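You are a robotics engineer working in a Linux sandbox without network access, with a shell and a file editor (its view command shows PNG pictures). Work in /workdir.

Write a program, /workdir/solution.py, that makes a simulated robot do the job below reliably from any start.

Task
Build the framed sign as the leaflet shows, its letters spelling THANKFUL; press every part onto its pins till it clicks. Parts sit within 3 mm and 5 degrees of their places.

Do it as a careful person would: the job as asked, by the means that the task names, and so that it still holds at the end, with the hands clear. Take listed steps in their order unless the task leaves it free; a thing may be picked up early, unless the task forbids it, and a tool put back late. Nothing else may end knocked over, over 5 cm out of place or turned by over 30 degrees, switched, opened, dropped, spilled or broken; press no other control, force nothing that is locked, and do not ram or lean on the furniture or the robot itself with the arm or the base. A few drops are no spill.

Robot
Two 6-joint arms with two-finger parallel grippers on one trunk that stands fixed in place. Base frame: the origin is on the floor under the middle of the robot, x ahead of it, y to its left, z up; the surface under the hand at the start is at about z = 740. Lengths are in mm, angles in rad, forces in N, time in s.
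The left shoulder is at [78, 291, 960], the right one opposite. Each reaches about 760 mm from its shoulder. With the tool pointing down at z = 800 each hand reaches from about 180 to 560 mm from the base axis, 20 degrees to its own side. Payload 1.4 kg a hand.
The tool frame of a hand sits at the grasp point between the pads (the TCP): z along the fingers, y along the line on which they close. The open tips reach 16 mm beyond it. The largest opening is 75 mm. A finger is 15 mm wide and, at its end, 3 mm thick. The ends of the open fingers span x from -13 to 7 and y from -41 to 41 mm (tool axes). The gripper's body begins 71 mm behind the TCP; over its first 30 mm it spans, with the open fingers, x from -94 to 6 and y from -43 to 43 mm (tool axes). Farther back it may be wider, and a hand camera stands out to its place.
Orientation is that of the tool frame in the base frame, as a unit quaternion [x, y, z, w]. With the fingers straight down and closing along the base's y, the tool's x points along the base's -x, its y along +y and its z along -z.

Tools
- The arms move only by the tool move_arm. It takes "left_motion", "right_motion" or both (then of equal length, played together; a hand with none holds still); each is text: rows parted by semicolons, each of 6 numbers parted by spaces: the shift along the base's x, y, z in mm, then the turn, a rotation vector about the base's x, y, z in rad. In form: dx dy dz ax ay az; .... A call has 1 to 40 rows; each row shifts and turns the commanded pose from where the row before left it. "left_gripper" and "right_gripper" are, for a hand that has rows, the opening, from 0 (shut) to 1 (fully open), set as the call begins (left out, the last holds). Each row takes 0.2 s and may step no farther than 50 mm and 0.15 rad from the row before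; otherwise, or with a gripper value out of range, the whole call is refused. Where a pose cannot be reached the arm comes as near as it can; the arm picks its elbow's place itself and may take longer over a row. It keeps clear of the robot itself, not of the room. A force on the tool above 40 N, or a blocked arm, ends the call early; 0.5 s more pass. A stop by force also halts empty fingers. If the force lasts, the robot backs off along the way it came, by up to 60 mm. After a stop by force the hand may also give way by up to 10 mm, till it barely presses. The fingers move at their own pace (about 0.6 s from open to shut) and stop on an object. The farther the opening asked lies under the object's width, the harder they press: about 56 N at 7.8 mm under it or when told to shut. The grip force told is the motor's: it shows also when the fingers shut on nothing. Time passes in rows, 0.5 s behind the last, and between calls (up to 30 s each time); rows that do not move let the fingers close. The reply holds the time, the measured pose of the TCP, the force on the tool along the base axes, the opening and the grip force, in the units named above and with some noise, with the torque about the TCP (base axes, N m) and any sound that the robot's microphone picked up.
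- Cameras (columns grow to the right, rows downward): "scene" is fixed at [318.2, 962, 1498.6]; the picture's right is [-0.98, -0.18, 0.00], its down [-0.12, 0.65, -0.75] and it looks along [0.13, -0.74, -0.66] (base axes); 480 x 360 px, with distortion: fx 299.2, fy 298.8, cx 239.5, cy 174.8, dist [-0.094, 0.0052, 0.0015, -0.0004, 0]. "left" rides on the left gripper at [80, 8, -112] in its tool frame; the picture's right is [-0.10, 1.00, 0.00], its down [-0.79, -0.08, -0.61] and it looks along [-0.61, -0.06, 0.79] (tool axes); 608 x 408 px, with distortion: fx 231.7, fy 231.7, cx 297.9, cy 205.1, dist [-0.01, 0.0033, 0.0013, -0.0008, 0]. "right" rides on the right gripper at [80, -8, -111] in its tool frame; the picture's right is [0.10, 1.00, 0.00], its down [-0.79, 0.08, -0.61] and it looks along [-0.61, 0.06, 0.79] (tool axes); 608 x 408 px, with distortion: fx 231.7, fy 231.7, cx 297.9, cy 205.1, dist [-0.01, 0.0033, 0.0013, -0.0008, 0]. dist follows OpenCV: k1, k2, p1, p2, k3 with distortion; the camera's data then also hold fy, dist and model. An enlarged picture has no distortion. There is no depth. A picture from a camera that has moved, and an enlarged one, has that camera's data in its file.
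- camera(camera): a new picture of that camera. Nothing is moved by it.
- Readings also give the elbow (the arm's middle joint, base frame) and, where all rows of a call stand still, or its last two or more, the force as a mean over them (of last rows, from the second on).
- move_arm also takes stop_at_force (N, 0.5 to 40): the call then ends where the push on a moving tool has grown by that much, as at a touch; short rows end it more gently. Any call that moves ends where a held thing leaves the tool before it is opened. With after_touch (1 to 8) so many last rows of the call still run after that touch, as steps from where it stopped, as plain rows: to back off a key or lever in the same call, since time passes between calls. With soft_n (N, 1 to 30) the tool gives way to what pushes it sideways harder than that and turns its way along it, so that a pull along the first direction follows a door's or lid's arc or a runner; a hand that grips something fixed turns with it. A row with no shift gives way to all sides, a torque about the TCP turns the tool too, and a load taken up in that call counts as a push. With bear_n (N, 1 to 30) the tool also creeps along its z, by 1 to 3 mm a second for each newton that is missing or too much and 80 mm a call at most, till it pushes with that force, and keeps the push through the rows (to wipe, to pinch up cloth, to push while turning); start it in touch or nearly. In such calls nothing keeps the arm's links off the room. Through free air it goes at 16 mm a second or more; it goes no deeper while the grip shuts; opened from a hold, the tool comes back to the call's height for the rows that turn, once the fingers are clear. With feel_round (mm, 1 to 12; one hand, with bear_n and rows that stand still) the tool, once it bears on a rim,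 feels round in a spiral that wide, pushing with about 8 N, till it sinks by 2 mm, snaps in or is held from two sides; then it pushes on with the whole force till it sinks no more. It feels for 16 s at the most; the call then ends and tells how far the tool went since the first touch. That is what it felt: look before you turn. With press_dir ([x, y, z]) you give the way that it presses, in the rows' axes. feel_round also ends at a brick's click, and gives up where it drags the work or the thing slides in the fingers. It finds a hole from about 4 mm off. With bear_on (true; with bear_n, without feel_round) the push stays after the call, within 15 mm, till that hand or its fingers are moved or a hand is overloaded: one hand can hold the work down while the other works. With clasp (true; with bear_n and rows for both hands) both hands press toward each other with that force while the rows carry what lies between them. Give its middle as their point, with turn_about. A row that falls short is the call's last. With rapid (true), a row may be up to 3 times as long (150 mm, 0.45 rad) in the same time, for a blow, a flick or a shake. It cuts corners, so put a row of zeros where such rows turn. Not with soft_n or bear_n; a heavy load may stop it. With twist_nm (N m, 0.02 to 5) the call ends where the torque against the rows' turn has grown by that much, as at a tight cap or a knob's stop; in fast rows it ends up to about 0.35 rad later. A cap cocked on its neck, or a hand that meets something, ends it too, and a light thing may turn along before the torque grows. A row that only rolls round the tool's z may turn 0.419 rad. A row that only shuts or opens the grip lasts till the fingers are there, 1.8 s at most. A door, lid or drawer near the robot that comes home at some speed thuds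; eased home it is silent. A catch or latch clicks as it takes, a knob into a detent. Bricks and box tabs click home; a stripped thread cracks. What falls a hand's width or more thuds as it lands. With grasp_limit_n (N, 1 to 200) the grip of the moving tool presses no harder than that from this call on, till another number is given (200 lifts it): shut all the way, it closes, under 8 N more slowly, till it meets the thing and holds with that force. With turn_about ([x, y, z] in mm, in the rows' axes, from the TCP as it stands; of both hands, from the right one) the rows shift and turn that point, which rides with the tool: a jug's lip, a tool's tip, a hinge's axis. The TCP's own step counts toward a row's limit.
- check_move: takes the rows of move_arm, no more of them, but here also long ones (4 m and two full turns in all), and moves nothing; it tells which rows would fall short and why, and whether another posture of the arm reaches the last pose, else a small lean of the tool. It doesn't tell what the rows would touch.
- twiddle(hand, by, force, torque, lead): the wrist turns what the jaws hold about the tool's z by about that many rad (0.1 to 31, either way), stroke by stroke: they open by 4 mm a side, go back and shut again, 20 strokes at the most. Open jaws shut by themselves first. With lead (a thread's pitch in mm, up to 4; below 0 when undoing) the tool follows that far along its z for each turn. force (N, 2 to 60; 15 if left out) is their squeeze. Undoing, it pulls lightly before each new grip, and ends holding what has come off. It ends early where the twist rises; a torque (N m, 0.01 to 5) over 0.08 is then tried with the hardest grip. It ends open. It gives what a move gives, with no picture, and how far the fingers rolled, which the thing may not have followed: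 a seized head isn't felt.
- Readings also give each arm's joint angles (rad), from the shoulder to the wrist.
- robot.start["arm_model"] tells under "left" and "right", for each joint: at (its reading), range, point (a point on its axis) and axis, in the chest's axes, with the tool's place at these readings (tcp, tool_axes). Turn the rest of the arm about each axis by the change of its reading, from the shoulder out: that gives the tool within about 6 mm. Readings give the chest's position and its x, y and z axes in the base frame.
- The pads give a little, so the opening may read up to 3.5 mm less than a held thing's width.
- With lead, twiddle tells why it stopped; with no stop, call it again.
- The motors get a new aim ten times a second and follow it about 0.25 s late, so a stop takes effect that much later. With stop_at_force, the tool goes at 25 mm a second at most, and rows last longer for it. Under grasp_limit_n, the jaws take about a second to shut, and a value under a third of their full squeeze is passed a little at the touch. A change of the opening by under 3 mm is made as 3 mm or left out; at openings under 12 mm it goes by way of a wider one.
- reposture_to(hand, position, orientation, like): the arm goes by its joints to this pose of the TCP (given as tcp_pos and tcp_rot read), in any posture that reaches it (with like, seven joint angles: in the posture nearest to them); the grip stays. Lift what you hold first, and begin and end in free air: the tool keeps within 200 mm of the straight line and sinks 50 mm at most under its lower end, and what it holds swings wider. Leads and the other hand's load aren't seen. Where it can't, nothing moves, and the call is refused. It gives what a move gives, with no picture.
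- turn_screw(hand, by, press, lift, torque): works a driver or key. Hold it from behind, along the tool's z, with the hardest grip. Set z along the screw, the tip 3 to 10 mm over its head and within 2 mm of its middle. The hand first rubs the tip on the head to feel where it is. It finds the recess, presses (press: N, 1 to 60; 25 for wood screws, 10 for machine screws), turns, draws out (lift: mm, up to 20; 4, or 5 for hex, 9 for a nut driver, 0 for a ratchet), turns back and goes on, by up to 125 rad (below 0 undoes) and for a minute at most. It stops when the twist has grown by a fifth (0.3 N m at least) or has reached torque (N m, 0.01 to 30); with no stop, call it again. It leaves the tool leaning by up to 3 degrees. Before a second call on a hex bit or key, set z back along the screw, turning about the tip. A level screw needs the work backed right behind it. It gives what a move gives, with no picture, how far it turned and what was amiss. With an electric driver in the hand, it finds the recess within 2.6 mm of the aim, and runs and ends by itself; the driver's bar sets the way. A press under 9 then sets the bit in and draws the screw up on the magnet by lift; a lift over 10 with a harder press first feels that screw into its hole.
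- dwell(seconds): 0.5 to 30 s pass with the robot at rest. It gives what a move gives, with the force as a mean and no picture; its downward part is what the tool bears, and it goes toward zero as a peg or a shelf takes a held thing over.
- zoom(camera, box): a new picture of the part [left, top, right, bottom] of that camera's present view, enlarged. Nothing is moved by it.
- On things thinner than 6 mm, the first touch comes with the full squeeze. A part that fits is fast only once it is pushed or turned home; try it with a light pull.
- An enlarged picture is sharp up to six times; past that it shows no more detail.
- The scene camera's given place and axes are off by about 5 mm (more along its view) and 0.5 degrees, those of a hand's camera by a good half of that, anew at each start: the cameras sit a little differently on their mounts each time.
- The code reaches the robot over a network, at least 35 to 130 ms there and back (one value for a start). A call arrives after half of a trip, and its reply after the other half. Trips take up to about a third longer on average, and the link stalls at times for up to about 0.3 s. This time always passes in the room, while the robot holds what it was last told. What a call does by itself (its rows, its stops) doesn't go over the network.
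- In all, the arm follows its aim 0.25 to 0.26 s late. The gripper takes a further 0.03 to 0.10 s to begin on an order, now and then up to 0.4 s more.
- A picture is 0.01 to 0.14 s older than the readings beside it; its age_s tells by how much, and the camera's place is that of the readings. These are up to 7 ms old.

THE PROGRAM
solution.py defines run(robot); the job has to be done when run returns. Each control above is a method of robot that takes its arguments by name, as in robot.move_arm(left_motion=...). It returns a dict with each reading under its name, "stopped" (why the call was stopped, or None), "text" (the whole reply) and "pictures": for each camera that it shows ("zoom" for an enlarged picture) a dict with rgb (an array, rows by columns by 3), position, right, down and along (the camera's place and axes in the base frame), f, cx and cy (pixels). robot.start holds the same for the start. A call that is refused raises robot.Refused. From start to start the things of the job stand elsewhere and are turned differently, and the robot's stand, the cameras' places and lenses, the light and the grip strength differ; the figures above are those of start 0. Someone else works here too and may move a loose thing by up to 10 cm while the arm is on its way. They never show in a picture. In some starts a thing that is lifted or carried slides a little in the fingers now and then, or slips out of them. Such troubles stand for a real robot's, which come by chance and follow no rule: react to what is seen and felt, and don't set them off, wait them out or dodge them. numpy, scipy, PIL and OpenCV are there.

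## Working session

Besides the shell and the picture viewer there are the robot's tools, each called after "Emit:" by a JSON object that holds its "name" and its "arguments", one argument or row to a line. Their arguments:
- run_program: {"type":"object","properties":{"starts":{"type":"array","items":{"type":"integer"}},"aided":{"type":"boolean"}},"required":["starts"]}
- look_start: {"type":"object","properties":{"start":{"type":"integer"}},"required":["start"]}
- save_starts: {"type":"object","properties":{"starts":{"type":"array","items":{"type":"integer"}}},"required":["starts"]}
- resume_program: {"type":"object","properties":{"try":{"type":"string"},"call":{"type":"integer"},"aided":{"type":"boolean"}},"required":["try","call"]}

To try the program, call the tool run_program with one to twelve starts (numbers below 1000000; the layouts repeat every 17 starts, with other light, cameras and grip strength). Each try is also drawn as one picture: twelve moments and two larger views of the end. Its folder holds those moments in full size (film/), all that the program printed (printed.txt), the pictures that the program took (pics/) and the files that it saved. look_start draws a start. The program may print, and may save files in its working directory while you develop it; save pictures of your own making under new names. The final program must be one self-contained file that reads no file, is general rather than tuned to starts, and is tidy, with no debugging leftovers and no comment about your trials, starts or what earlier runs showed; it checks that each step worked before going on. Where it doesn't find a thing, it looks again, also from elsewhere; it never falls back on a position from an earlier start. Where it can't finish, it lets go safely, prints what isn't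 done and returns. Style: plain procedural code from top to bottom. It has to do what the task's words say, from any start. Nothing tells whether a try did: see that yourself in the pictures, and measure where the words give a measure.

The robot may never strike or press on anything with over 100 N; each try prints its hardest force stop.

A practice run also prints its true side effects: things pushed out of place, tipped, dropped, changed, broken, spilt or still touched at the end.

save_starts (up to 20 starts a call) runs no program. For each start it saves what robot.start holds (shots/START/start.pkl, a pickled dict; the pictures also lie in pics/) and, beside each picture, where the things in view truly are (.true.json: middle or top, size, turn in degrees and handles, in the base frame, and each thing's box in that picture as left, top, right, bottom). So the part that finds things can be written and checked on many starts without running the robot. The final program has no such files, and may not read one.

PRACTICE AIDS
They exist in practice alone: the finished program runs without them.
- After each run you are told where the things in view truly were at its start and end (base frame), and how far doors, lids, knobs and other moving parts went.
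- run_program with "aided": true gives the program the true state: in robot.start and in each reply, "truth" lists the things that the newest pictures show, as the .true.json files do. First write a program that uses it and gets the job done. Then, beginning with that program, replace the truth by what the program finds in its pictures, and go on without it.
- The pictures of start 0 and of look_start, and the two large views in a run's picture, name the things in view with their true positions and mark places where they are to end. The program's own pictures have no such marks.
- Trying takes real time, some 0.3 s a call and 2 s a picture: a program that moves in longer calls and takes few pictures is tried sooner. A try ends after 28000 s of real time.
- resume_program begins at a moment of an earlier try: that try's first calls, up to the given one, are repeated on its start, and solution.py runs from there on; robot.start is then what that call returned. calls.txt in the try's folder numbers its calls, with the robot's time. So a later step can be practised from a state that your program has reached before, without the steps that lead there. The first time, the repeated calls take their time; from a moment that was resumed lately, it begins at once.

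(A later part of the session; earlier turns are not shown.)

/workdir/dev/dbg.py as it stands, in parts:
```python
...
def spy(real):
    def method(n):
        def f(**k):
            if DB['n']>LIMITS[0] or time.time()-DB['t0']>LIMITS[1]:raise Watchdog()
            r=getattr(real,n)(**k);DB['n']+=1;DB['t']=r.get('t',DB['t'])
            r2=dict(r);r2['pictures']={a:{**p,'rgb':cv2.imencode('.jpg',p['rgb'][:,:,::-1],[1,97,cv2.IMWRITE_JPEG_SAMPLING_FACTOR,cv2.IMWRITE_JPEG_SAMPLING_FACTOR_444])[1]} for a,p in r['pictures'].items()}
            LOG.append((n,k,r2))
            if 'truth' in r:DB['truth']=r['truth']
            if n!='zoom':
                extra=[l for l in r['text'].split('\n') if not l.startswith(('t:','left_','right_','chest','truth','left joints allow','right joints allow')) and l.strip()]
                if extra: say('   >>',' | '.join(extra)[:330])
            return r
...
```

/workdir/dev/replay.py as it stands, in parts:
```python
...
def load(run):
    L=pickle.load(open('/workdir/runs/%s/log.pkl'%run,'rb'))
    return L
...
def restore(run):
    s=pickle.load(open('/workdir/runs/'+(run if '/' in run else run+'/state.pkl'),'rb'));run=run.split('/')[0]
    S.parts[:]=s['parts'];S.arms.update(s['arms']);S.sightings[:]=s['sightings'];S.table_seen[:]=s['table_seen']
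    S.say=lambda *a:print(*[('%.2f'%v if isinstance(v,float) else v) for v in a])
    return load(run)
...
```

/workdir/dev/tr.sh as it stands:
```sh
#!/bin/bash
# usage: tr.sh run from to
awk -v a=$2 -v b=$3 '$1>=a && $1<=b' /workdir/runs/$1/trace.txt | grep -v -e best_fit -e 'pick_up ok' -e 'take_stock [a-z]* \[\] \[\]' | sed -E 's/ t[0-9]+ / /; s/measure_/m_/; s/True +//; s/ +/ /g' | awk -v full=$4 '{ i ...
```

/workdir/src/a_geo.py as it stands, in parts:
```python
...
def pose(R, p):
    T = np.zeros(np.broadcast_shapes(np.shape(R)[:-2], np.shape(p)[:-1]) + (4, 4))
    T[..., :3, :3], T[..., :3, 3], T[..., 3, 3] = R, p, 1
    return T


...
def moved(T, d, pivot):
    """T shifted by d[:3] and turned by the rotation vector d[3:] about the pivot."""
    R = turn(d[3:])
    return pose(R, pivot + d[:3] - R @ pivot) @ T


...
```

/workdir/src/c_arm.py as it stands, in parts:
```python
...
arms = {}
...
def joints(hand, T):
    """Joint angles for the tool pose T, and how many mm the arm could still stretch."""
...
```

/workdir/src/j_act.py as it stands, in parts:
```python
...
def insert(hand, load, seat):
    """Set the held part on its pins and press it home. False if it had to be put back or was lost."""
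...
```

View /workdir/runs/023_start5/film.png

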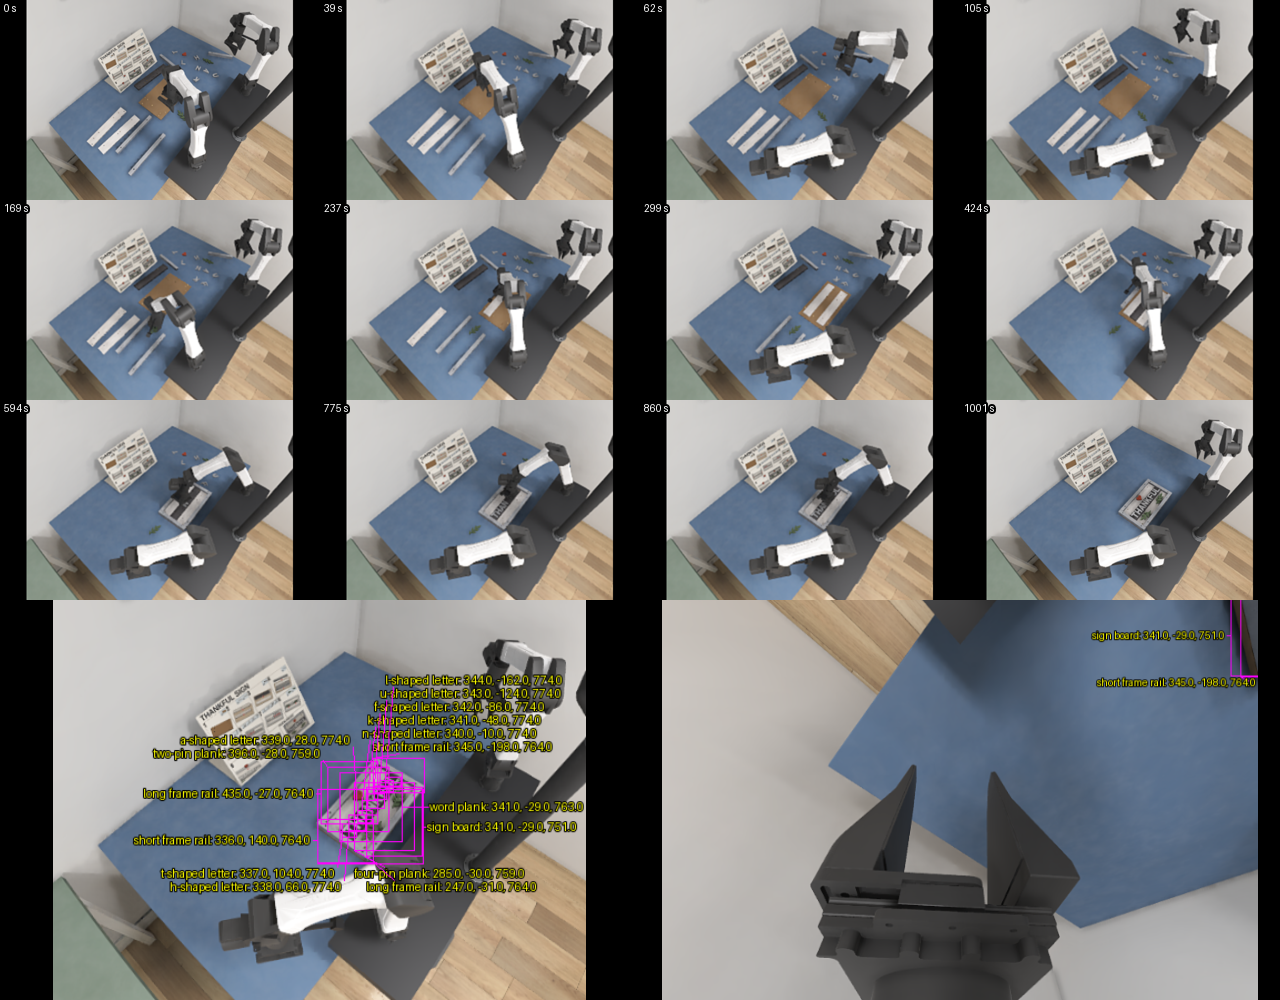

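```bash
cd /workdir && grep -n "insert\|== PICK" runs/023_start0/trace.txt | tail -6; tail -70 runs/023_start0/trace.txt | head -1; dev/tr.sh 023_start0 385 460
```

```text
151:303 t377 == PICK right word plank (547.0 -61.4 740.0 -107.1d) (3.8 -0.0 28.8 -0.0d) tilt 0.40
176:344 t430 insert WORD PLANK
177:344 t430 == PICK left long rail (310.6 488.9 740.0 103.2d) (27.6 0.0 30.1 180.0d) tilt 0.20
192:375 t472 insert LONG RAIL
193:375 t472 == PICK left long rail (437.6 464.8 740.0 94.2d) (-62.4 0.0 30.1 180.0d) tilt 0.20
200:388 t492 insert LONG RAIL!
409 t515 best_fit bottom plank (782.4 100.7 741.4 86.2d) s0.54 m0.31 n537 lead 0.07
385 grab long rail gap 21.3 of 21.8 [0.18 -0.98 0.40 | 0.19 -0.15 0.22]
387 >> stopped in row 19 (left hand): the held thing left the tool; the commanded pose is now the measured one
388 insert LONG RAIL!
392 take_stock left ['long rail'] [[504, 310, 11744, 0], [818, 69, 133427, 1]]
396 take_stock left ['long rail'] [[794, 254, 844, 0], [518, 316, 11506, 0], [703, 716, 12540, 1], [803, -24, 22316, 1]]
401 take_stock left ['long rail'] [[763, -75, 2177, 0], [817, 233, 3499, 1], [554, 326, 11022, 0]]
405 take_stock left ['long rail'] [[522, 317, 10901, 0], [667, 717, 15522, 1], [805, 17, 29080, 1]]
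409 take_stock left ['long rail'] [[669, 373, 1987, 0], [804, 70, 41336, 1]]
414 take_stock right ['long rail'] [[778, -85, 8987, 1]]
417 take_stock left ['long rail'] [[810, 63, 58356, 1]]
421 take_stock left ['long rail'] [[609, 714, 8378, 1]]
427 take_stock right ['long rail'] [[448, 302, 5810, 0], [805, -27, 41168, 1]]
430 take_stock left ['long rail'] [[789, 61, 28780, 1]]
434 take_stock left ['long rail'] [[454, 715, 35002, 1]]
439 take_stock left ['long rail'] [[759, 706, 2840, 1], [502, 308, 11448, 0]]
445 take_stock left ['long rail'] [[489, 298, 13430, 0], [400, 716, 27101, 1], [806, 99, 35788, 1]]
447 take_stock left ['long rail'] [[649, 714, 5187, 1], [255, 716, 7115, 1], [606, 344, 16217, 0]]
452 take_stock right ['long rail'] [[780, -60, 23140, 1]]
455 take_stock right ['long rail'] [[435, 297, 10943, 0], [529, -748, 79135, 1]]
459 take_stock right ['long rail'] [[453, 312, 18638, 0]]
```

```bash
cd /workdir && grep -H ">> " runs/023_*/trace.txt | grep -v "heard: snap" | cut -c6-210
```

```text
023_start0/trace.txt:168 t202    >> stopped in row 5 (right hand): the held thing left the tool; the commanded pose is now the measured one
023_start0/trace.txt:387 t491    >> stopped in row 19 (left hand): the held thing left the tool; the commanded pose is now the measured one
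023_start7/trace.txt:664 t837    >> stopped in row 9 (right hand): the held thing left the tool; the commanded pose is now the measured one
023_start7/trace.txt:1063 t1397    >> heard: pop
023_start8/trace.txt:696 t909    >> stops so far: 1, the hardest at 40 N | stopped in row 2 (right hand): the force on the tool passed its limit at 40 N (the readings are from after the stop); the commande
023_start8/trace.txt:701 t915    >> stops so far: 1, the hardest at 40 N
023_start8/trace.txt:710 t920    >> stops so far: 1, the hardest at 40 N
023_start8/trace.txt:716 t924    >> stops so far: 1, the hardest at 40 N
023_start8/trace.txt:721 t930    >> stops so far: 1, the hardest at 40 N
023_start8/trace.txt:725 t934    >> stops so far: 1, the hardest at 40 N
023_start8/trace.txt:727 t939    >> stops so far: 1, the hardest at 40 N
023_start8/trace.txt:731 t946    >> stops so far: 2, the hardest at 40 N | stopped in row 24 (right hand): the force on the tool passed its limit at 40 N (the readings are from after the stop); the command
023_start8/trace.txt:735 t952    >> stops so far: 2, the hardest at 40 N
023_start8/trace.txt:738 t958    >> stops so far: 2, the hardest at 40 N
023_start8/trace.txt:741 t960    >> right hand out of reach, approached as far as the arm can: row 3 (row 3: the arm can't take that pose from this posture; short by 6.0 mm and 0.0 rad) | stops so far: 3, 
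023_start8/trace.txt:743 t963    >> right hand out of reach, approached as far as the arm can: row 4 (row 4: the arm can't take that pose from this posture; short by 3.0 mm and 0.0 rad) | stops so far: 4, 
023_start8/trace.txt:744 t965    >> stops so far: 5, the hardest at 78 N | stopped in row 6 (right hand): the force on the tool passed its limit at 40 N (the readings are from after the stop); the commande
023_start8/trace.txt:745 t974    >> stops so far: 5, the hardest at 78 N
023_start8/trace.txt:746 t981    >> stops so far: 5, the hardest at 78 N
023_start8/trace.txt:747 t982    >> right hand out of reach, approached as far as the arm can: row 2 (row 2: the arm can't take that pose from this posture; short by 4.0 mm and 0.017 rad) | stops so far: 5
023_start8/trace.txt:748 t983    >> stops so far: 5, the hardest at 78 N
023_start8/trace.txt:749 t984    >> stops so far: 6, the hardest at 78 N | stopped in row 1 (right hand): the force on the tool passed its limit at 46 N (the readings are from after the stop); the commande
023_start8/trace.txt:750 t985    >> right hand out of reach, approached as far as the arm can: row 3 (row 3: the arm can't take that pose from this posture; short by 9.0 mm and 0.0 rad) | stops so far: 6, 
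023_start8/trace.txt:751 t987    >> stops so far: 7, the hardest at 78 N | stopped in row 6 (right hand): the arm was blocked; the commanded pose is now the measured one
023_start8/trace.txt:755 t992    >> stops so far: 7, the hardest at 78 N
023_start8/trace.txt:758 t997    >> stops so far: 7, the hardest at 78 N
023_start8/trace.txt:760 t1002    >> stops so far: 7, the hardest at 78 N
023_start8/trace.txt:763 t1007    >> stops so far: 7, the hardest at 78 N
023_start8/trace.txt:766 t1008    >> stops so far: 7, the hardest at 78 N
023_start8/trace.txt:768 t1009    >> stops so far: 7, the hardest at 78 N
023_start8/trace.txt:769 t1010    >> stops so far: 7, the hardest at 78 N
023_start8/trace.txt:770 t1011    >> stops so far: 7, the hardest at 78 N
023_start8/trace.txt:771 t1012    >> stops so far: 7, the hardest at 78 N
023_start8/trace.txt:772 t1013    >> stops so far: 7, the hardest at 78 N
023_start8/trace.txt:773 t1015    >> stops so far: 7, the hardest at 78 N
023_start8/trace.txt:774 t1020    >> stops so far: 7, the hardest at 78 N
023_start8/trace.txt:777 t1022    >> stops so far: 7, the hardest at 78 N
023_start8/trace.txt:780 t1023    >> stops so far: 7, the hardest at 78 N
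023_start8/trace.txt:781 t1024    >> stops so far: 7, the hardest at 78 N
023_start8/trace.txt:782 t1025    >> stops so far: 7, the hardest at 78 N
023_start8/trace.txt:783 t1027    >> stops so far: 7, the hardest at 78 N
023_start8/trace.txt:784 t1028    >> stops so far: 7, the hardest at 78 N
023_start8/trace.txt:785 t1030    >> stops so far: 7, the hardest at 78 N
023_start8/trace.txt:786 t1031    >> stops so far: 7, the hardest at 78 N
023_start8/trace.txt:788 t1034    >> stops so far: 7, the hardest at 78 N
023_start8/trace.txt:789 t1035    >> stops so far: 7, the hardest at 78 N
023_start8/trace.txt:790 t1037    >> stops so far: 7, the hardest at 78 N
023_start8/trace.txt:791 t1041    >> stops so far: 7, the hardest at 78 N
023_start8/trace.txt:794 t1042    >> stops so far: 7, the hardest at 78 N
023_start8/trace.txt:796 t1044    >> stops so far: 7, the hardest at 78 N
023_start8/trace.txt:797 t1045    >> stops so far: 7, the hardest at 78 N
023_start8/trace.txt:798 t1046    >> stops so far: 7, the hardest at 78 N
023_start8/trace.txt:799 t1048    >> stops so far: 7, the hardest at 78 N
023_start8/trace.txt:800 t1053    >> stops so far: 7, the hardest at 78 N
023_start8/trace.txt:803 t1055    >> stops so far: 7, the hardest at 78 N
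023_start8/trace.txt:806 t1056    >> stops so far: 7, the hardest at 78 N
023_start8/trace.txt:807 t1058    >> stops so far: 7, the hardest at 78 N
023_start8/trace.txt:808 t1059    >> stops so far: 7, the hardest at 78 N
023_start8/trace.txt:809 t1060    >> stops so far: 7, the hardest at 78 N
023_start8/trace.txt:810 t1061    >> stops so far: 7, the hardest at 78 N
023_start8/trace.txt:811 t1062    >> stops so far: 7, the hardest at 78 N
023_start8/trace.txt:812 t1064    >> stops so far: 7, the hardest at 78 N
023_start8/trace.txt:813 t1065    >> stops so far: 7, the hardest at 78 N
023_start8/trace.txt:814 t1066    >> stops so far: 7, the hardest at 78 N
023_start8/trace.txt:815 t1067    >> stops so far: 7, the hardest at 78 N
023_start8/trace.txt:816 t1068    >> stops so far: 7, the hardest at 78 N
023_start8/trace.txt:817 t1070    >> stops so far: 7, the hardest at 78 N
023_start8/trace.txt:818 t1071    >> stops so far: 7, the hardest at 78 N
023_start8/trace.txt:819 t1072    >> stops so far: 7, the hardest at 78 N
023_start8/trace.txt:820 t1073    >> stops so far: 7, the hardest at 78 N
023_start8/trace.txt:821 t1074    >> stops so far: 7, the hardest at 78 N
023_start8/trace.txt:822 t1076    >> stops so far: 7, the hardest at 78 N
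023_start8/trace.txt:823 t1077    >> stops so far: 7, the hardest at 78 N
023_start8/trace.txt:824 t1078    >> stops so far: 7, the hardest at 78 N
023_start8/trace.txt:825 t1079    >> stops so far: 7, the hardest at 78 N
023_start8/trace.txt:826 t1080    >> stops so far: 7, the hardest at 78 N
023_start8/trace.txt:827 t1082    >> stops so far: 7, the hardest at 78 N
023_start8/trace.txt:829 t1085    >> stops so far: 7, the hardest at 78 N
023_start8/trace.txt:830 t1095    >> stops so far: 7, the hardest at 78 N
023_start8/trace.txt:831 t1098    >> stops so far: 7, the hardest at 78 N
023_start8/trace.txt:834 t1099    >> stops so far: 7, the hardest at 78 N
023_start8/trace.txt:836 t1100    >> stops so far: 7, the hardest at 78 N
023_start8/trace.txt:837 t1101    >> stops so far: 7, the hardest at 78 N
023_start8/trace.txt:838 t1102    >> stops so far: 7, the hardest at 78 N
023_start8/trace.txt:839 t1104    >> stops so far: 7, the hardest at 78 N
023_start8/trace.txt:840 t1110    >> stops so far: 7, the hardest at 78 N
023_start8/trace.txt:843 t1112    >> stops so far: 7, the hardest at 78 N
023_start8/trace.txt:844 t1113    >> stops so far: 7, the hardest at 78 N
023_start8/trace.txt:845 t1114    >> stops so far: 7, the hardest at 78 N
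023_start8/trace.txt:846 t1116    >> stops so far: 7, the hardest at 78 N
023_start8/trace.txt:847 t1118    >> stops so far: 7, the hardest at 78 N
023_start8/trace.txt:848 t1124    >> stops so far: 7, the hardest at 78 N
023_start8/trace.txt:851 t1126    >> stops so far: 7, the hardest at 78 N
023_start8/trace.txt:853 t1127    >> stops so far: 7, the hardest at 78 N
023_start8/trace.txt:854 t1128    >> stops so far: 7, the hardest at 78 N
023_start8/trace.txt:855 t1129    >> stops so far: 7, the hardest at 78 N
023_start8/trace.txt:856 t1131    >> stops so far: 7, the hardest at 78 N
023_start8/trace.txt:857 t1139    >> stops so far: 7, the hardest at 78 N
023_start8/trace.txt:860 t1141    >> stops so far: 7, the hardest at 78 N
023_start8/trace.txt:863 t1142    >> stops so far: 7, the hardest at 78 N
023_start8/trace.txt:864 t1144    >> stops so far: 7, the hardest at 78 N
023_start8/trace.txt:865 t1145    >> stops so far: 7, the hardest at 78 N
023_start8/trace.txt:866 t1146    >> stops so far: 7, the hardest at 78 N
023_start8/trace.txt:867 t1147    >> stops so far: 7, the hardest at 78 N
023_start8/trace.txt:868 t1148    >> stops so far: 7, the hardest at 78 N
023_start8/trace.txt:869 t1149    >> stops so far: 7, the hardest at 78 N
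023_start8/trace.txt:871 t1151    >> stops so far: 7, the hardest at 78 N
023_start8/trace.txt:872 t1152    >> stops so far: 7, the hardest at 78 N
023_start8/trace.txt:873 t1154    >> stops so far: 7, the hardest at 78 N
023_start8/trace.txt:874 t1160    >> stops so far: 7, the hardest at 78 N
023_start8/trace.txt:875 t1165    >> stops so far: 7, the hardest at 78 N
023_start8/trace.txt:878 t1167    >> stops so far: 7, the hardest at 78 N
023_start8/trace.txt:880 t1168    >> stops so far: 7, the hardest at 78 N
023_start8/trace.txt:881 t1169    >> stops so far: 8, the hardest at 78 N | stopped in row 2 (right hand): the force on the tool passed its limit at 40 N (the readings are from after the stop); the command
023_start8/trace.txt:882 t1170    >> stops so far: 9, the hardest at 78 N | stopped in row 1 (right hand): the force on the tool passed its limit at 47 N (the readings are from after the stop); the command
023_start8/trace.txt:883 t1171    >> stops so far: 10, the hardest at 78 N | stopped in row 2 (right hand): the force on the tool passed its limit at 40 N (the readings are from after the stop); the comman
023_start8/trace.txt:884 t1172    >> stops so far: 10, the hardest at 78 N
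023_start8/trace.txt:885 t1174    >> stops so far: 10, the hardest at 78 N
023_start8/trace.txt:886 t1176    >> stops so far: 10, the hardest at 78 N
023_start8/trace.txt:891 t1180    >> stops so far: 10, the hardest at 78 N
023_start8/trace.txt:894 t1186    >> stops so far: 10, the hardest at 78 N
023_start8/trace.txt:897 t1187    >> stops so far: 10, the hardest at 78 N
023_start8/trace.txt:899 t1188    >> stops so far: 10, the hardest at 78 N
023_start8/trace.txt:900 t1190    >> stops so far: 11, the hardest at 78 N | stopped in row 6 (right hand): the force on the tool passed its limit at 40 N (the readings are from after the stop); the comman
023_start8/trace.txt:901 t1191    >> stops so far: 11, the hardest at 78 N
023_start8/trace.txt:902 t1192    >> stops so far: 11, the hardest at 78 N
023_start8/trace.txt:903 t1193    >> stops so far: 12, the hardest at 78 N | stopped in row 1 (right hand): the force on the tool passed its limit at 40 N (the readings are from after the stop); the comman
023_start8/trace.txt:904 t1194    >> stops so far: 12, the hardest at 78 N
023_start8/trace.txt:905 t1201    >> stops so far: 12, the hardest at 78 N
023_start8/trace.txt:908 t1203    >> stops so far: 12, the hardest at 78 N
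023_start8/trace.txt:909 t1204    >> stops so far: 12, the hardest at 78 N
023_start8/trace.txt:910 t1205    >> stops so far: 12, the hardest at 78 N
023_start8/trace.txt:911 t1206    >> stops so far: 12, the hardest at 78 N
023_start8/trace.txt:912 t1208    >> stops so far: 12, the hardest at 78 N
023_start8/trace.txt:913 t1215    >> stops so far: 12, the hardest at 78 N
023_start8/trace.txt:916 t1216    >> stops so far: 12, the hardest at 78 N
023_start8/trace.txt:918 t1218    >> stops so far: 12, the hardest at 78 N
023_start8/trace.txt:919 t1218    >> stops so far: 12, the hardest at 78 N
023_start8/trace.txt:920 t1220    >> stops so far: 12, the hardest at 78 N
023_start8/trace.txt:921 t1221    >> stops so far: 12, the hardest at 78 N
023_start8/trace.txt:922 t1227    >> stops so far: 12, the hardest at 78 N
023_start8/trace.txt:925 t1229    >> stops so far: 12, the hardest at 78 N
023_start8/trace.txt:928 t1231    >> stops so far: 12, the hardest at 78 N
023_start8/trace.txt:929 t1232    >> stops so far: 12, the hardest at 78 N
023_start8/trace.txt:930 t1233    >> stops so far: 12, the hardest at 78 N
023_start8/trace.txt:931 t1234    >> stops so far: 12, the hardest at 78 N
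023_start8/trace.txt:932 t1235    >> stops so far: 12, the hardest at 78 N
023_start8/trace.txt:933 t1237    >> stops so far: 12, the hardest at 78 N
023_start8/trace.txt:934 t1238    >> stops so far: 12, the hardest at 78 N
023_start8/trace.txt:935 t1239    >> stops so far: 12, the hardest at 78 N
023_start8/trace.txt:937 t1241    >> stops so far: 12, the hardest at 78 N
023_start8/trace.txt:938 t1242    >> stops so far: 12, the hardest at 78 N
023_start8/trace.txt:939 t1244    >> stops so far: 12, the hardest at 78 N
023_start8/trace.txt:940 t1248    >> stops so far: 12, the hardest at 78 N
```

```bash
cd /workdir && grep -n "insert\|== PICK" runs/023_start7/trace.txt | sed -n 9,30p | cut -c1-130
```

```text
144:294 t355 == PICK left long rail (485.4 387.6 740.0 89.5d) (27.6 0.0 30.1 180.0d) tilt 0.20
172:353 t429 insert LONG RAIL
173:353 t429 == PICK left long rail (323.4 379.9 740.0 121.5d) (62.4 -0.0 30.1 -0.0d) tilt 0.20
182:376 t459 insert LONG RAIL!
186:383 t468 == PICK left long rail (323.1 380.7 740.0 121.4d) (62.4 -0.0 30.1 -0.0d) tilt 0.20
195:407 t504 insert LONG RAIL!
199:414 t513 == PICK left long rail (322.0 381.5 740.0 121.6d) (62.4 -0.0 30.1 -0.0d) tilt 0.20
210:441 t552 insert LONG RAIL!
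214:448 t561 == PICK left long rail (323.0 380.5 740.0 121.4d) (61.0 -0.0 29.2 -0.0d) tilt 0.00
223:472 t598 insert LONG RAIL!
227:479 t607 == PICK left long rail (323.9 380.1 740.0 121.7d) (-56.2 -0.0 30.2 -0.0d) tilt 0.40
261:567 t715 insert LONG RAIL!
262:567 t715 == PICK left long rail (322.4 381.7 740.0 121.0d) (61.0 -0.0 29.2 -0.0d) tilt 0.00
269:576 t722 == PICK left long rail (318.4 385.0 740.0 121.6d) (63.8 -0.0 30.2 -0.0d) tilt 0.40
285:607 t762 insert LONG RAIL
286:607 t762 == PICK right short rail (327.9 -309.7 740.0 -163.6d) (1.0 -0.0 35.6 -0.0d) tilt 0.00
301:637 t798 insert SHORT RAIL
302:637 t798 == PICK right L (572.4 -244.3 740.0 -39.5d) (-0.0 -19.9 20.1 -90.0d) tilt 0.20
310:654 t822 == PICK right F (648.6 -348.6 740.0 79.9d) (0.0 22.6 19.7 90.0d) tilt 0.60
329:689 t876 == PICK right short rail (603.9 -269.2 740.0 69.9d) (-31.4 0.0 36.1 -0.0d) tilt 0.20
351:735 t941 insert SHORT RAIL
352:735 t941 == PICK right N (530.9 -317.1 740.0 -172.6d) (14.4 -0.0 20.1 -0.0d) tilt 0.20
```

```bash
cd /workdir && sed -i "s/'chest','truth',/'chest','truth','stops so far',/" dev/dbg.py && sed -i "s/grep -v -e best_fit/sed -E 's\/ \\\\|? ?stops so far: [0-9]+, the hardest at [0-9]+ N\/\/' | grep -v -e '>>\$' -e best_fit/" dev/tr.sh && cat dev/tr.sh && dev/tr.sh 023_start8 688 765
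```

```text
#!/bin/bash
# usage: tr.sh run from to
awk -v a=$2 -v b=$3 '$1>=a && $1<=b' /workdir/runs/$1/trace.txt | sed -E 's/ \|? ?stops so far: [0-9]+, the hardest at [0-9]+ N//' | grep -v -e '>>$' -e best_fit -e 'pick_up ok' -e 'take_stock [a-z]* \[\] \[\]' | sed -E 's/ t[0-9]+ / /; s/measure_/m_/; s/True +//; s/ +/ /g' | awk -v full=$4 '{ if(full=="") sub(/\] \[[0-9. ]+\]/,"]"); print}' | cut -c1-170
688 >> heard: snap
688 push 21 [-0.32 -0.82 -3.48 | -0.06 0.36 -1.72] [-0.3 1. 19. ]
691 insert U
691 == PICK right L (581.8 -525.9 740.0 -90.9d) (-11.4 0.0 19.7 -0.0d) tilt 0.20
695 take_stock right ['L'] [[617, -520, 1286, 0], [825, -305, 2551, 0]]
695 grab L False gap 58.5 of 44.0 
695 pick_up nopick:L
696 >> | stopped in row 2 (right hand): the force on the tool passed its limit at 40 N (the readings are from after the stop); the commanded pose is now the measured one
700 take_stock right ['L'] [[407, -543, 300, 0], [404, -568, 561, 0], [587, -522, 885, 0]]
709 take_stock right ['board', 'right sprig'] [[710, -351, 642, 0], [437, -510, 1272, 0], [435, -172, 2733, 0], [742, -234, 5000, 1], [614, -764, 87883, 1]]
715 take_stock right ['board'] [[400, -156, 19489, 0], [542, -753, 94286, 1]]
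720 take_stock right ['board'] [[698, -722, 7290, 1], [793, -135, 32296, 1]]
724 == PICK right L (573.8 -523.2 740.0 -91.1d) (-11.4 0.0 19.7 -0.0d) tilt 0.20
726 take_stock right ['L'] [[783, -264, 318, 1], [579, -520, 892, 0]]
726 grab L False gap 58.5 of 44.0 
726 pick_up nopick:L
730 take_stock right [] [[457, -525, 389, 0]]
730 == PICK right L (582.8 -527.7 740.0 -90.9d) (-11.4 0.0 19.7 -0.0d) tilt 0.20
731 >> | stopped in row 24 (right hand): the force on the tool passed its limit at 40 N (the readings are from after the stop); the commanded pose is now the measured one
734 take_stock right ['L'] [[765, -360, 590, 0], [587, -524, 867, 0], [460, -529, 364, 0]]
734 grab L False gap 58.5 of 44.0 
734 pick_up nopick:L
737 == PICK right L (583.5 -529.0 740.0 -91.1d) (-11.4 0.0 19.7 -0.0d) tilt 0.20
740 measure L (592.1 -530.2 739.5 -90.8d) s1.00 m1.00 n243 mk 32 [8.66 -1.16 -0.49 | 0.02 -0.14 0.24]
741 >> right hand out of reach, approached as far as the arm can: row 3 (row 3: the arm can't take that pose from this posture; short by 6.0 mm and 0.0 rad) | stopped in 
742 measure L (595.8 -534.6 740.9 -91.8d) s0.97 m0.97 n306 mk 32 [3.67 -4.43 1.40 | 0.09 -0.01 -0.98]
743 >> right hand out of reach, approached as far as the arm can: row 4 (row 4: the arm can't take that pose from this posture; short by 3.0 mm and 0.0 rad) | stopped in 
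744 >> | stopped in row 6 (right hand): the force on the tool passed its limit at 40 N (the readings are from after the stop); the commanded pose is now the measured one
747 >> right hand out of reach, approached as far as the arm can: row 2 (row 2: the arm can't take that pose from this posture; short by 4.0 mm and 0.017 rad)
749 >> | stopped in row 1 (right hand): the force on the tool passed its limit at 46 N (the readings are from after the stop); the commanded pose is now the measured one
750 >> right hand out of reach, approached as far as the arm can: row 3 (row 3: the arm can't take that pose from this posture; short by 9.0 mm and 0.0 rad)
750 grab L False gap 7.8 of 44.0 
750 pick_up nopick:L
751 >> | stopped in row 6 (right hand): the arm was blocked; the commanded pose is now the measured one
754 take_stock right ['L', 'right sprig'] [[802, -557, 3973, 1], [522, -572, 13007, 0]]
757 take_stock right ['right sprig'] [[461, -131, 894, 0], [748, -244, 950, 1], [448, -519, 1914, 0], [619, -767, 79578, 1]]
759 take_stock right ['right sprig'] [[782, -38, 51613, 1]]
762 == PICK right L (582.3 -539.6 740.0 -85.3d) (-11.4 0.0 19.7 -0.0d) tilt 0.20
765 measure L (587.4 -544.1 739.3 -85.3d) s1.00 m1.00 n247 mk 32 [5.10 -4.56 -0.65 | 0.04 -0.17 0.01]
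```

```bash
cd /workdir && dev/tr.sh 023_start7 353 383; echo ...; dev/tr.sh 023_start7 479 575 | cut -c1-140 | grep -v "push 4\|m_load"; dev/tr.sh 023_start7 1040 1066
```

```text
353 insert LONG RAIL
353 == PICK left long rail (323.4 379.9 740.0 121.5d) (62.4 -0.0 30.1 -0.0d) tilt 0.20
357 measure long rail (323.1 381.4 741.3 121.7d) s1.00 m0.97 n519 mk 32 [-0.30 1.56 1.29 | 0.34 0.23 0.14]
360 measure long rail (323.2 380.6 741.3 121.5d) s0.99 m0.84 n518 mk 32 [0.14 -0.77 0.01 | -0.06 -0.03 -0.13]
363 grab long rail gap 21.1 of 21.8 [1.29 -0.47 -0.04 | 0.15 -0.08 -0.17]
367 m_load False (424.1 -36.1 797.2 88.7d) s0.62 m0.97 n314 mk 32 [0.97 1.77 -3.72 | 1.87 -2.41 0.05] gap 21.1
371 m_load (321.4 383.1 775.5 121.8d) s1.00 m1.00 n210 mk 32 [-0.46 0.26 -0.16 | -0.18 -0.11 0.07] gap 21.1
376 put_down c:long rail (323.2 380.6 740.0 121.5d) (323.1 380.7 740.0 121.4d)
376 insert LONG RAIL!
383 take_stock right [] [[816, -84, 35786, 1]]
383 == PICK left long rail (323.1 380.7 740.0 121.4d) (62.4 -0.0 30.1 -0.0d) tilt 0.20
...
479 take_stock right [] [[817, -86, 35877, 1]]
479 == PICK left long rail (323.9 380.1 740.0 121.7d) (-56.2 -0.0 30.2 -0.0d) tilt 0.40
484 measure long rail (323.9 378.3 740.8 121.1d) s1.00 m1.00 n483 mk 32 [0.00 -1.85 0.85 | 0.11 0.09 -0.67]
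487 measure long rail (323.8 378.1 740.9 121.1d) s1.00 m1.00 n472 mk 16 [-0.10 -0.18 0.09 | 0.00 -0.00 0.05]
490 grab long rail gap 21.3 of 21.8 [0.77 -0.56 -1.06 | 0.07 -0.08 -0.19]
494 m_board (328.0 -36.6 741.5 -91.1d) s0.98 m0.94 n897 mk 378 [-1.53 0.98 1.50 | 0.12 0.26 0.07] rel [-8.47 -2.82 42.61 | -0.40 7.50 -0.11]
497 m_board (327.4 -38.0 741.8 -91.2d) s0.98 m0.94 n894 mk 376 [-0.65 -1.38 0.25 | 0.01 -0.09 -0.19] rel [2.76 -4.23 22.31 | 0.13 0.29 -0.09
502 line_up [0.49 -0.61 1.63 | 0.07 0.14 0.15]
508 m_board (329.1 -37.0 742.1 -91.0d) s0.96 m0.91 n885 mk 370 [1.69 1.01 0.36 | -0.08 -0.02 0.20] rel [-2.37 -1.00 23.37 | 0.06 0.30 0.11]
511 line_up [0.52 -0.03 1.07 | -0.15 -0.12 -0.03]
517 m_board (328.8 -36.7 741.5 -91.0d) s0.97 m0.94 n889 mk 374 [-0.27 0.28 -0.57 | 0.06 -0.10 0.04] rel [-1.35 -2.55 24.80 | -0.10 0.16 0.02
522 line_up [1.23 -1.21 1.49 | -0.41 -0.16 0.11]
528 m_board (328.6 -37.2 741.7 -91.1d) s0.97 m0.94 n890 mk 372 [-0.25 -0.52 0.20 | 0.00 -0.03 -0.07] rel [-1.52 -3.05 27.38 | -0.25 0.32 0.3
533 line_up [-1.18 0.52 -2.27 | 0.24 0.07 -0.21]
539 m_board (329.3 -36.5 741.6 -91.0d) s0.94 m0.90 n884 mk 372 [0.77 0.70 -0.12 | -0.03 -0.02 0.04] rel [-2.05 -1.99 25.28 | 0.05 0.86 0.19]
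544 line_up [0.28 -0.64 1.20 | 0.11 0.15 -0.07]
550 m_board (328.5 -37.3 742.3 -91.1d) s0.97 m0.95 n889 mk 376 [-0.85 -0.80 0.69 | -0.02 -0.02 -0.04] rel [0.26 -1.97 20.41 | 0.05 0.71 0.13
555 line_up [-0.57 1.42 -3.34 | 0.20 0.08 -0.03]
567 put_down c:long rail (323.8 378.1 740.0 121.1d) (322.4 381.7 740.0 121.0d)
567 insert LONG RAIL!
567 == PICK left long rail (322.4 381.7 740.0 121.0d) (61.0 -0.0 29.2 -0.0d) tilt 0.00
571 measure long rail False (323.3 381.0 740.6 121.5d) s0.96 m0.19 n303 mk 16 [0.93 -0.65 0.63 | 0.14 0.52 0.47]
571 grab long rail False gap 36.2 of 21.8 
571 pick_up nopick:long rail
1041 measure heart (546.6 -390.4 738.5 20.6d) s0.92 m1.00 n245 mk 32 [0.39 -0.05 -0.29 | -0.01 0.00 0.00]
1044 grab heart gap 40.3 of 42.2 [0.29 -0.19 0.38 | -0.19 -0.06 0.14]
1048 m_load (388.7 -37.0 809.4 -91.4d) s0.92 m1.00 n233 mk 64 [-0.54 0.13 -0.62 | 0.07 -0.20 -0.23] gap 40.3
1048 m_board (330.0 -35.4 741.7 -91.2d) s0.95 m0.99 n1579 mk 373 [-3.91 -0.09 1.70 | -0.06 0.37 -0.04] rel [0.40 3.13 48.29 | 0.69 -0.14 -0.13]
1051 m_load (385.2 -36.0 784.9 -91.3d) s0.93 m1.00 n233 mk 64 [-0.47 0.21 -0.02 | -0.05 -0.27 -0.07] gap 40.3
1051 m_board (329.8 -35.3 741.2 -91.2d) s0.94 m0.99 n1630 mk 353 [-0.19 0.11 -0.50 | -0.06 0.01 0.04] rel [-0.35 0.01 24.22 | 0.84 -0.00 -0.15]
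1055 line_up [-0.25 -0.18 -0.24 | -0.01 -0.05 -0.03]
1057 push 4 [-0.72 0.69 0.20 | 0.49 0.12 0.07] [ 0.8 -0.8 3.2]
1058 push 9 [-1.29 2.00 -0.66 | 1.08 -0.10 -0.02]
1059 push 13 [-0.80 2.17 -1.69 | 1.20 -0.33 -0.00] [-1.3 -2.6 10.6]
1060 push 17 [-0.50 2.10 -3.23 | 1.43 -0.54 0.13] [-3.6 -3.3 15.8]
1061 push 21 [-0.21 2.03 -4.55 | 1.66 -0.53 0.13] [-4.2 -2.4 21. ]
1062 >> heard: snap
1062 push 25 [-0.18 2.08 -5.29 | 2.01 -0.64 0.14] [-2.2 -3.1 26.4]
1063 >> heard: pop
1065 insert HEART
```

```bash
cd /workdir && cat > tmp/d.py <<'E'
import sys,glob;sys.path.insert(0,'dev')
from replay import *
np.set_printoptions(precision=1,suppress=True)
for f in sorted(glob.glob('runs/0[12]*/trace.txt')):
    ns=[int(l.split()[0]) for l in open(f) if 'left the tool' in l]
    if not ns:continue
    run=f.split('/')[1]
    try:L=load(run)
    except Exception as e:print(run,e);continue
    for n in ns:
        name,k,r=L[n];h='left' if 'left_motion' in k else 'right'
        rows=np.array([[float(v) for v in x.split()] for x in k[h+'_motion'].split(';')])
        prev=[L[i][2] for i in range(n) if 't' in L[i][2] and h+'_tcp_pos' in L[i][2]]
        row=int(r['text'].split('stopped in row ')[1].split()[0])
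        print(run,n,h,'row',row,'of',len(rows),'from',np.array(prev[-1][h+'_tcp_pos']),'at',np.array(r[h+'_tcp_pos']),'goal',np.array(prev[-1][h+'_tcp_pos'])+rows[:,:3].sum(0),'gap',prev[-1][h+'_finger_gap'],r[h+'_finger_gap'],'F',prev[-1][h+'_finger_force'],'dt %.1f'%(r['t']-prev[-2]['t']))
L=load('023_start8')
for n in (692,693,696,725,731,738,741,743,744,763,766,768,881,882,900):
    while 'right_joint angles' not in L[n][2]:n-=1
    r=L[n][2];print(n,np.round(r['right_joint angles'],2).tolist(),r['right_tcp_pos'],r['right_force'])
restore('023_start8');print(np.round(S.arms['right']['error'],3).tolist())
E
python tmp/d.py; dev/tr.sh 023_start14 880 935 | cut -c1-130| grep -A22 "PICK.*left sprig" | tail -32
```

```text
020_start9 139 right row 22 of 37 from [ 322.2 -150.7  769. ] at [ 361.9 -179.6  768.1] goal [ 414.9 -156.4  768.9] gap 29.9 5.3 F 54.9 dt 6.7
020_start9 223 right row 13 of 29 from [ 389.1 -176.4  767.1] at [ 387.4 -205.1  767. ] goal [ 402.7 -179.9  767.4] gap 54.5 5.3 F 54.8 dt 4.9
021_start5 204 left row 7 of 21 from [538.1 434.  785.5] at [547.6 289.7 818.9] goal [385.1 -40.7 822.7] gap 53.4 0.0 F 55.5 dt 3.9
021_start7 259 left row 7 of 20 from [557.6 338.8 783.1] at [530.4 216.7 816.1] goal [275.5 -43.7 820.2] gap 53.6 0.0 F 59.1 dt 4.1
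023_start0 168 right row 5 of 16 from [ 303.5 -208.7  785.3] at [ 333.3 -262.   815.1] goal [ 345.  -437.5  793.3] gap 31.9 0.0 F 55.7 dt 3.1
023_start0 387 left row 19 of 40 from [436.7 395.7 793.5] at [459.6 243.3 826.8] goal [437.8  24.6 829.3] gap 21.3 0.0 F 55.9 dt 5.9
023_start7 664 right row 9 of 16 from [ 628.4 -345.2  779.9] at [ 452.  -427.3  813.9] goal [ 348.2 -435.7  793. ] gap 31.8 0.0 F 58.7 dt 3.9
692 [-0.27, 1.29, 0.0, 0.49, 1.22, 1.73, -1.81] [589.1, -521.0, 812.7] [-4.2, 0.5, 1.0]
692 [-0.27, 1.29, 0.0, 0.49, 1.22, 1.73, -1.81] [589.1, -521.0, 812.7] [-4.2, 0.5, 1.0]
696 [-0.28, 1.32, 0.0, 0.53, 1.21, 1.73, -1.8] [575.4, -517.4, 786.1] [4.0, -1.2, 0.0]
725 [-0.27, 1.19, 0.0, 0.69, 1.13, 1.74, -1.8] [576.3, -517.5, 810.1] [3.4, -1.0, -0.6]
731 [-0.28, 1.31, 0.0, 0.51, 1.19, 1.76, -1.81] [586.0, -525.9, 802.2] [1.1, -0.4, -0.6]
738 [-0.28, 1.26, 0.0, 0.54, 1.17, 1.72, -1.81] [591.6, -524.9, 814.2] [-3.1, 1.5, -0.3]
741 [-0.28, 1.36, 0.0, 0.5, 1.22, 1.76, -1.81] [574.4, -522.2, 776.6] [-1.3, -0.1, -2.0]
743 [-0.07, 1.78, 0.0, 0.23, 1.48, 2.62, -1.39] [524.7, -498.3, 746.7] [-1.1, 7.4, -0.9]
744 [-0.08, 1.84, 0.0, 0.1, 1.56, 2.55, -1.45] [519.5, -498.5, 735.5] [-3.1, -0.7, -1.8]
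763 [-0.3, 1.25, 0.0, 0.59, 1.16, 1.72, -1.94] [585.3, -534.1, 810.8] [5.1, -1.3, 0.0]
766 [-0.31, 1.3, 0.0, 0.58, 1.1, 1.73, -1.95] [592.6, -539.6, 786.4] [4.1, -1.5, -0.7]
768 [-0.31, 1.31, 0.0, 0.62, 1.04, 1.73, -1.95] [590.8, -541.0, 769.9] [6.0, -0.4, -0.7]
881 [-0.04, 1.42, 0.0, 0.51, 0.35, 1.8, 0.29] [742.3, -353.8, 780.5] [2.5, 1.1, -1.0]
882 [-0.04, 1.42, 0.0, 0.55, 0.3, 1.81, 0.29] [745.0, -352.9, 775.6] [4.3, 0.1, -0.8]
900 [-0.04, 1.43, 0.0, 0.51, 0.37, 1.81, 0.3] [737.9, -351.6, 773.7] [3.7, 0.3, -1.6]
[0.004, 0.007, 0.007, 0.093, -0.034, -0.015, 0.0, -0.011, 0.009, 0.012, -0.011, -0.001, 15.367, 1.845, -5.95, -0.005, -0.029, 0.001, -1.12, 1.42, 0.66, 0.005, -0.0, -0.002]
```

```bash
cd /workdir && cat > tmp/d.py <<'E'
import sys,glob;sys.path.insert(0,'dev')
from replay import *
np.set_printoptions(precision=2,suppress=True)
R=[];dq=[]
for run in sorted(glob.glob('runs/02[013]*/log.pkl')):
    run=run.split('/')[1];L=load(run);cmd={}
    rp=lambda r,h:S.pose(S.Rotation.from_quat(r[h+'_tcp_rot']).as_matrix(),r[h+'_tcp_pos'])
    for h in S.HANDS:cmd[h]=rp(L[0][2],h)
    for n,(name,k,r) in enumerate(L):
        if name!='move_arm':continue
        for h in S.HANDS:
            if h+'_motion' not in k:continue
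            rows=np.array([[float(v) for v in x.split()] for x in k[h+'_motion'].split(';')]);P=[cmd[h]]
            for d in rows:P.append(S.moved(P[-1],d,P[-1][:3,3]))
            q,sl=S.joints(h,np.array(P));short=bool(r['stopped']) or 'out of reach' in r['text']
            cmd[h]=rp(r,h) if short else P[-1]
            qq,s2=S.joints(h,rp(r,h));dq.append((qq[2]-r[h+'_joint angles'][3],s2))
            if sl.min()<14:R.append((sl.min(),'limit' in (r['stopped'] or ''),'out of reach' in r['text'],np.abs(np.diff(q[:,2])).max(),run,n,s2))
dq=np.array(dq);print('q3 model-read',np.percentile(dq[:,0],[1,50,99]))
for a,b in ((-99,0),(0,1),(1,2),(2,3),(3,4),(4,5),(5,6),(6,8),(8,10),(10,14)):
    x=[r for r in R if a<=r[0]<b];print(a,b,len(x),'stops',sum(r[1] for r in x),'oor',sum(r[2] for r in x),' '.join('%.2f%s'%(r[3],'*'*r[1]) for r in sorted(x,key=lambda r:r[3]))[:230])
E
python tmp/d.py; grep -n "left sprig" runs/023_start14/trace.txt | grep "PICK\|insert" 
```

```text
q3 model-read [-0.  0.  0.]
-99 0 10 stops 3 oor 4 0.00 0.00 0.00 0.00 0.00* 0.07 0.10* 0.19 0.21* 0.29
0 1 5 stops 3 oor 0 0.00 0.00* 0.03 0.05* 0.15*
1 2 5 stops 0 oor 0 0.06 0.11 0.14 0.16 0.20
2 3 9 stops 3 oor 0 0.01* 0.09 0.12 0.12* 0.15 0.15* 0.17 0.20 0.27
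3 4 18 stops 3 oor 0 0.00* 0.01 0.02 0.03* 0.04 0.04* 0.05 0.08 0.08 0.08 0.09 0.12 0.12 0.13 0.13 0.14 0.14 0.20
4 5 8 stops 0 oor 0 0.01 0.01 0.10 0.13 0.14 0.15 0.18 0.29
5 6 15 stops 0 oor 0 0.00 0.02 0.03 0.03 0.04 0.05 0.06 0.06 0.07 0.07 0.09 0.09 0.09 0.09 0.12
6 8 27 stops 0 oor 0 0.01 0.01 0.01 0.01 0.01 0.01 0.02 0.02 0.02 0.03 0.03 0.03 0.03 0.03 0.03 0.04 0.04 0.07 0.07 0.07 0.09 0.14 0.14 0.14 0.15 0.15 0.18
8 10 30 stops 0 oor 0 0.00 0.00 0.00 0.00 0.01 0.01 0.01 0.01 0.01 0.01 0.01 0.01 0.01 0.01 0.02 0.02 0.02 0.02 0.02 0.02 0.02 0.02 0.03 0.04 0.05 0.09 0.10 0.13 0.15 0.15
10 14 78 stops 0 oor 0 0.00 0.00 0.00 0.00 0.00 0.00 0.00 0.00 0.00 0.00 0.00 0.01 0.01 0.01 0.01 0.01 0.01 0.01 0.01 0.01 0.01 0.01 0.01 0.02 0.02 0.02 0.02 0.02 0.03 0.04 0.04 0.04 0.04 0.04 0.05 0.05 0.05 0.05 0.05 0.05 0.05 0.05 0.06 0.06 0.06 0.07 
454:836 t1066 == PICK left left sprig (328.1 232.0 740.0 -5.5d) (2.0 -1.8 19.2 180.0d) tilt 0.00
462:854 t1096 == PICK right left sprig (285.5 227.1 740.0 80.3d) (-24.8 1.8 20.2 180.0d) tilt 0.40
```

```bash
cd /workdir && dev/tr.sh 023_start14 854 935 | cut -c1-150 | head -60; dev/tr.sh 023_start7 490 512 | cut -c1-150
```

```text
854 put_down c:left sprig (285.7 227.9 740.0 80.2d) (285.5 227.1 740.0 80.3d)
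854 == PICK right left sprig (285.5 227.1 740.0 80.3d) (-24.8 1.8 20.2 180.0d) tilt 0.40
858 measure left sprig (279.1 229.7 739.0 80.4d) s1.00 m1.00 n332 mk 32 [-6.39 2.58 -0.98 | -0.03 0.03 0.12]
860 measure left sprig (277.6 230.6 739.3 80.5d) s1.00 m1.00 n433 mk 32 [-1.53 0.98 0.30 | -0.00 -0.00 0.12]
863 grab left sprig gap 32.6 of 34.2 [0.47 0.05 0.18 | 0.26 -0.14 -0.01]
867 m_load (387.6 -121.8 812.6 88.5d) s0.95 m1.00 n329 mk 64 [0.58 0.11 -0.37 | -0.23 -0.05 -0.19] gap 32.6
867 m_board (332.7 -31.5 741.2 89.3d) s0.94 m0.92 n2285 mk 547 [2.29 0.24 1.20 | 0.24 -0.03 -0.12] rel [-4.97 -1.91 51.93 | -0.09 0.79 -0.79]
870 m_load (384.0 -116.8 782.0 89.5d) s0.99 m1.00 n347 mk 64 [0.11 -0.16 -0.26 | 0.03 0.17 -0.05] gap 32.6
870 m_board (331.6 -30.8 739.9 89.4d) s0.94 m0.93 n2190 mk 406 [-1.07 0.68 -1.26 | -0.03 0.03 0.17] rel [-1.06 1.01 22.56 | 0.10 0.19 0.06]
874 line_up [0.21 -0.02 0.98 | 0.06 0.01 0.13]
876 push 4 [-2.48 -0.77 2.31 | 0.00 0.01 -0.21] [ 2.2 2.3 -1.7]
877 push 9 [-3.54 0.01 2.39 | 0.10 -0.58 -0.28] [ 2.9 3.5 -2. ]
878 push 13 [-4.31 0.17 1.86 | 0.31 -0.92 -0.49] [ 1.7 4.3 -1.2]
879 push 17 [-4.68 1.05 1.15 | 0.55 -1.52 -0.45]
880 push 21 [-4.80 1.46 -0.34 | 0.54 -2.02 -0.38]
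881 push 25 [-5.28 2.40 -1.07 | 0.46 -2.62 -0.40]
889 line_up [0.13 0.19 0.99 | -0.16 -0.16 0.06]
891 push 4 [10.85 5.31 9.81 | 0.41 0.36 -0.28] [ 1.7 1. -2.1]
892 push 9 [2.58 12.85 8.57 | 1.77 1.84 -0.58] [ 0.9 -0.1 -1.2]
893 push 13 [-7.90 22.06 5.28 | 3.48 3.78 -0.99] [ 0.8 0.9 -0.5]
894 push 17 [-12.89 26.15 3.07 | 4.21 4.50 -1.01]
895 push 21 [-14.69 27.07 2.48 | 4.28 4.07 -0.92]
896 push 25 [-15.06 27.56 2.30 | 4.13 3.07 -0.96]
903 line_up [-0.49 -0.14 -0.18 | 0.03 -0.17 0.12]
905 push 4 [-13.03 3.36 9.74 | 0.50 -0.06 -0.28] [ 0.2 -0.1 0.2]
906 push 9 [-19.12 7.14 8.20 | 1.19 0.75 -0.48]
907 push 13 [-30.00 16.26 4.65 | 3.06 2.52 -0.93] [ 0.9 0.9 -0.2]
908 push 17 [-39.61 22.10 0.44 | 4.09 4.31 -1.21]
909 push 21 [-46.01 23.58 -3.87 | 3.92 5.10 -1.16]
910 push 25 [-47.43 23.56 -5.71 | 3.71 4.94 -0.95]
915 line_up [0.19 -0.84 0.96 | 0.13 0.10 -0.04]
917 push 4 [34.40 5.88 9.43 | 0.59 0.19 -0.39] [ 0.4 -0.1 -1.2]
918 push 9 [29.27 10.14 8.88 | 1.30 0.83 -0.67]
919 push 13 [17.52 19.71 4.14 | 3.14 2.96 -0.96]
920 push 17 [8.43 23.06 -0.57 | 3.54 4.49 -0.96] [-1.1 -1. 0.8]
921 push 21 [2.58 23.39 -5.30 | 3.24 5.37 -0.68] [-0.5 1.1 3. ]
922 push 25 [1.71 23.54 -6.67 | 3.17 5.28 -0.70]
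928 line_up [-0.35 -0.90 -0.51 | 0.03 -0.18 0.14]
930 push 4 [12.20 3.71 9.44 | -0.01 -0.04 -0.20]
931 push 9 [5.53 10.70 8.48 | 1.43 1.18 -0.49]
932 push 13 [-3.01 18.20 5.58 | 2.76 2.80 -0.64] [-0.9 0.3 0.5]
933 push 17 [-12.59 23.18 0.50 | 3.52 4.50 -0.81] [-1.2 -0.4 -1.3]
934 push 21 [-18.14 23.62 -4.15 | 3.22 5.39 -0.53]
935 push 25 [-20.10 23.83 -6.62 | 3.00 5.54 -0.24]
490 grab long rail gap 21.3 of 21.8 [0.77 -0.56 -1.06 | 0.07 -0.08 -0.19]
494 m_load (424.9 -46.9 793.7 88.9d) s0.93 m1.00 n239 mk 32 [-0.59 -5.56 -8.59 | -7.05 -0.08 0.07] gap 21.1
494 m_board (328.0 -36.6 741.5 -91.1d) s0.98 m0.94 n897 mk 378 [-1.53 0.98 1.50 | 0.12 0.26 0.07] rel [-8.47 -2.82 42.61 | -0.40 7.50 -0.11]
497 m_load (425.7 -37.4 773.8 88.7d) s0.89 m1.00 n239 mk 32 [0.67 -0.19 -0.13 | -0.02 -0.01 -0.31] gap 21.1
497 m_board (327.4 -38.0 741.8 -91.2d) s0.98 m0.94 n894 mk 376 [-0.65 -1.38 0.25 | 0.01 -0.09 -0.19] rel [2.76 -4.23 22.31 | 0.13 0.29 -0.09]
502 line_up [0.49 -0.61 1.63 | 0.07 0.14 0.15]
504 push 4 [0.59 1.83 8.51 | -0.05 0.11 -0.07] [ 3.6 -2.5 8. ]
508 m_load (424.1 -41.1 775.2 89.1d) s0.93 m0.97 n237 mk 32 [-0.24 -0.25 -0.43 | -0.27 0.04 0.07] gap 21.1
508 m_board (329.1 -37.0 742.1 -91.0d) s0.96 m0.91 n885 mk 370 [1.69 1.01 0.36 | -0.08 -0.02 0.20] rel [-2.37 -1.00 23.37 | 0.06 0.30 0.11]
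511 line_up [0.52 -0.03 1.07 | -0.15 -0.12 -0.03]
```

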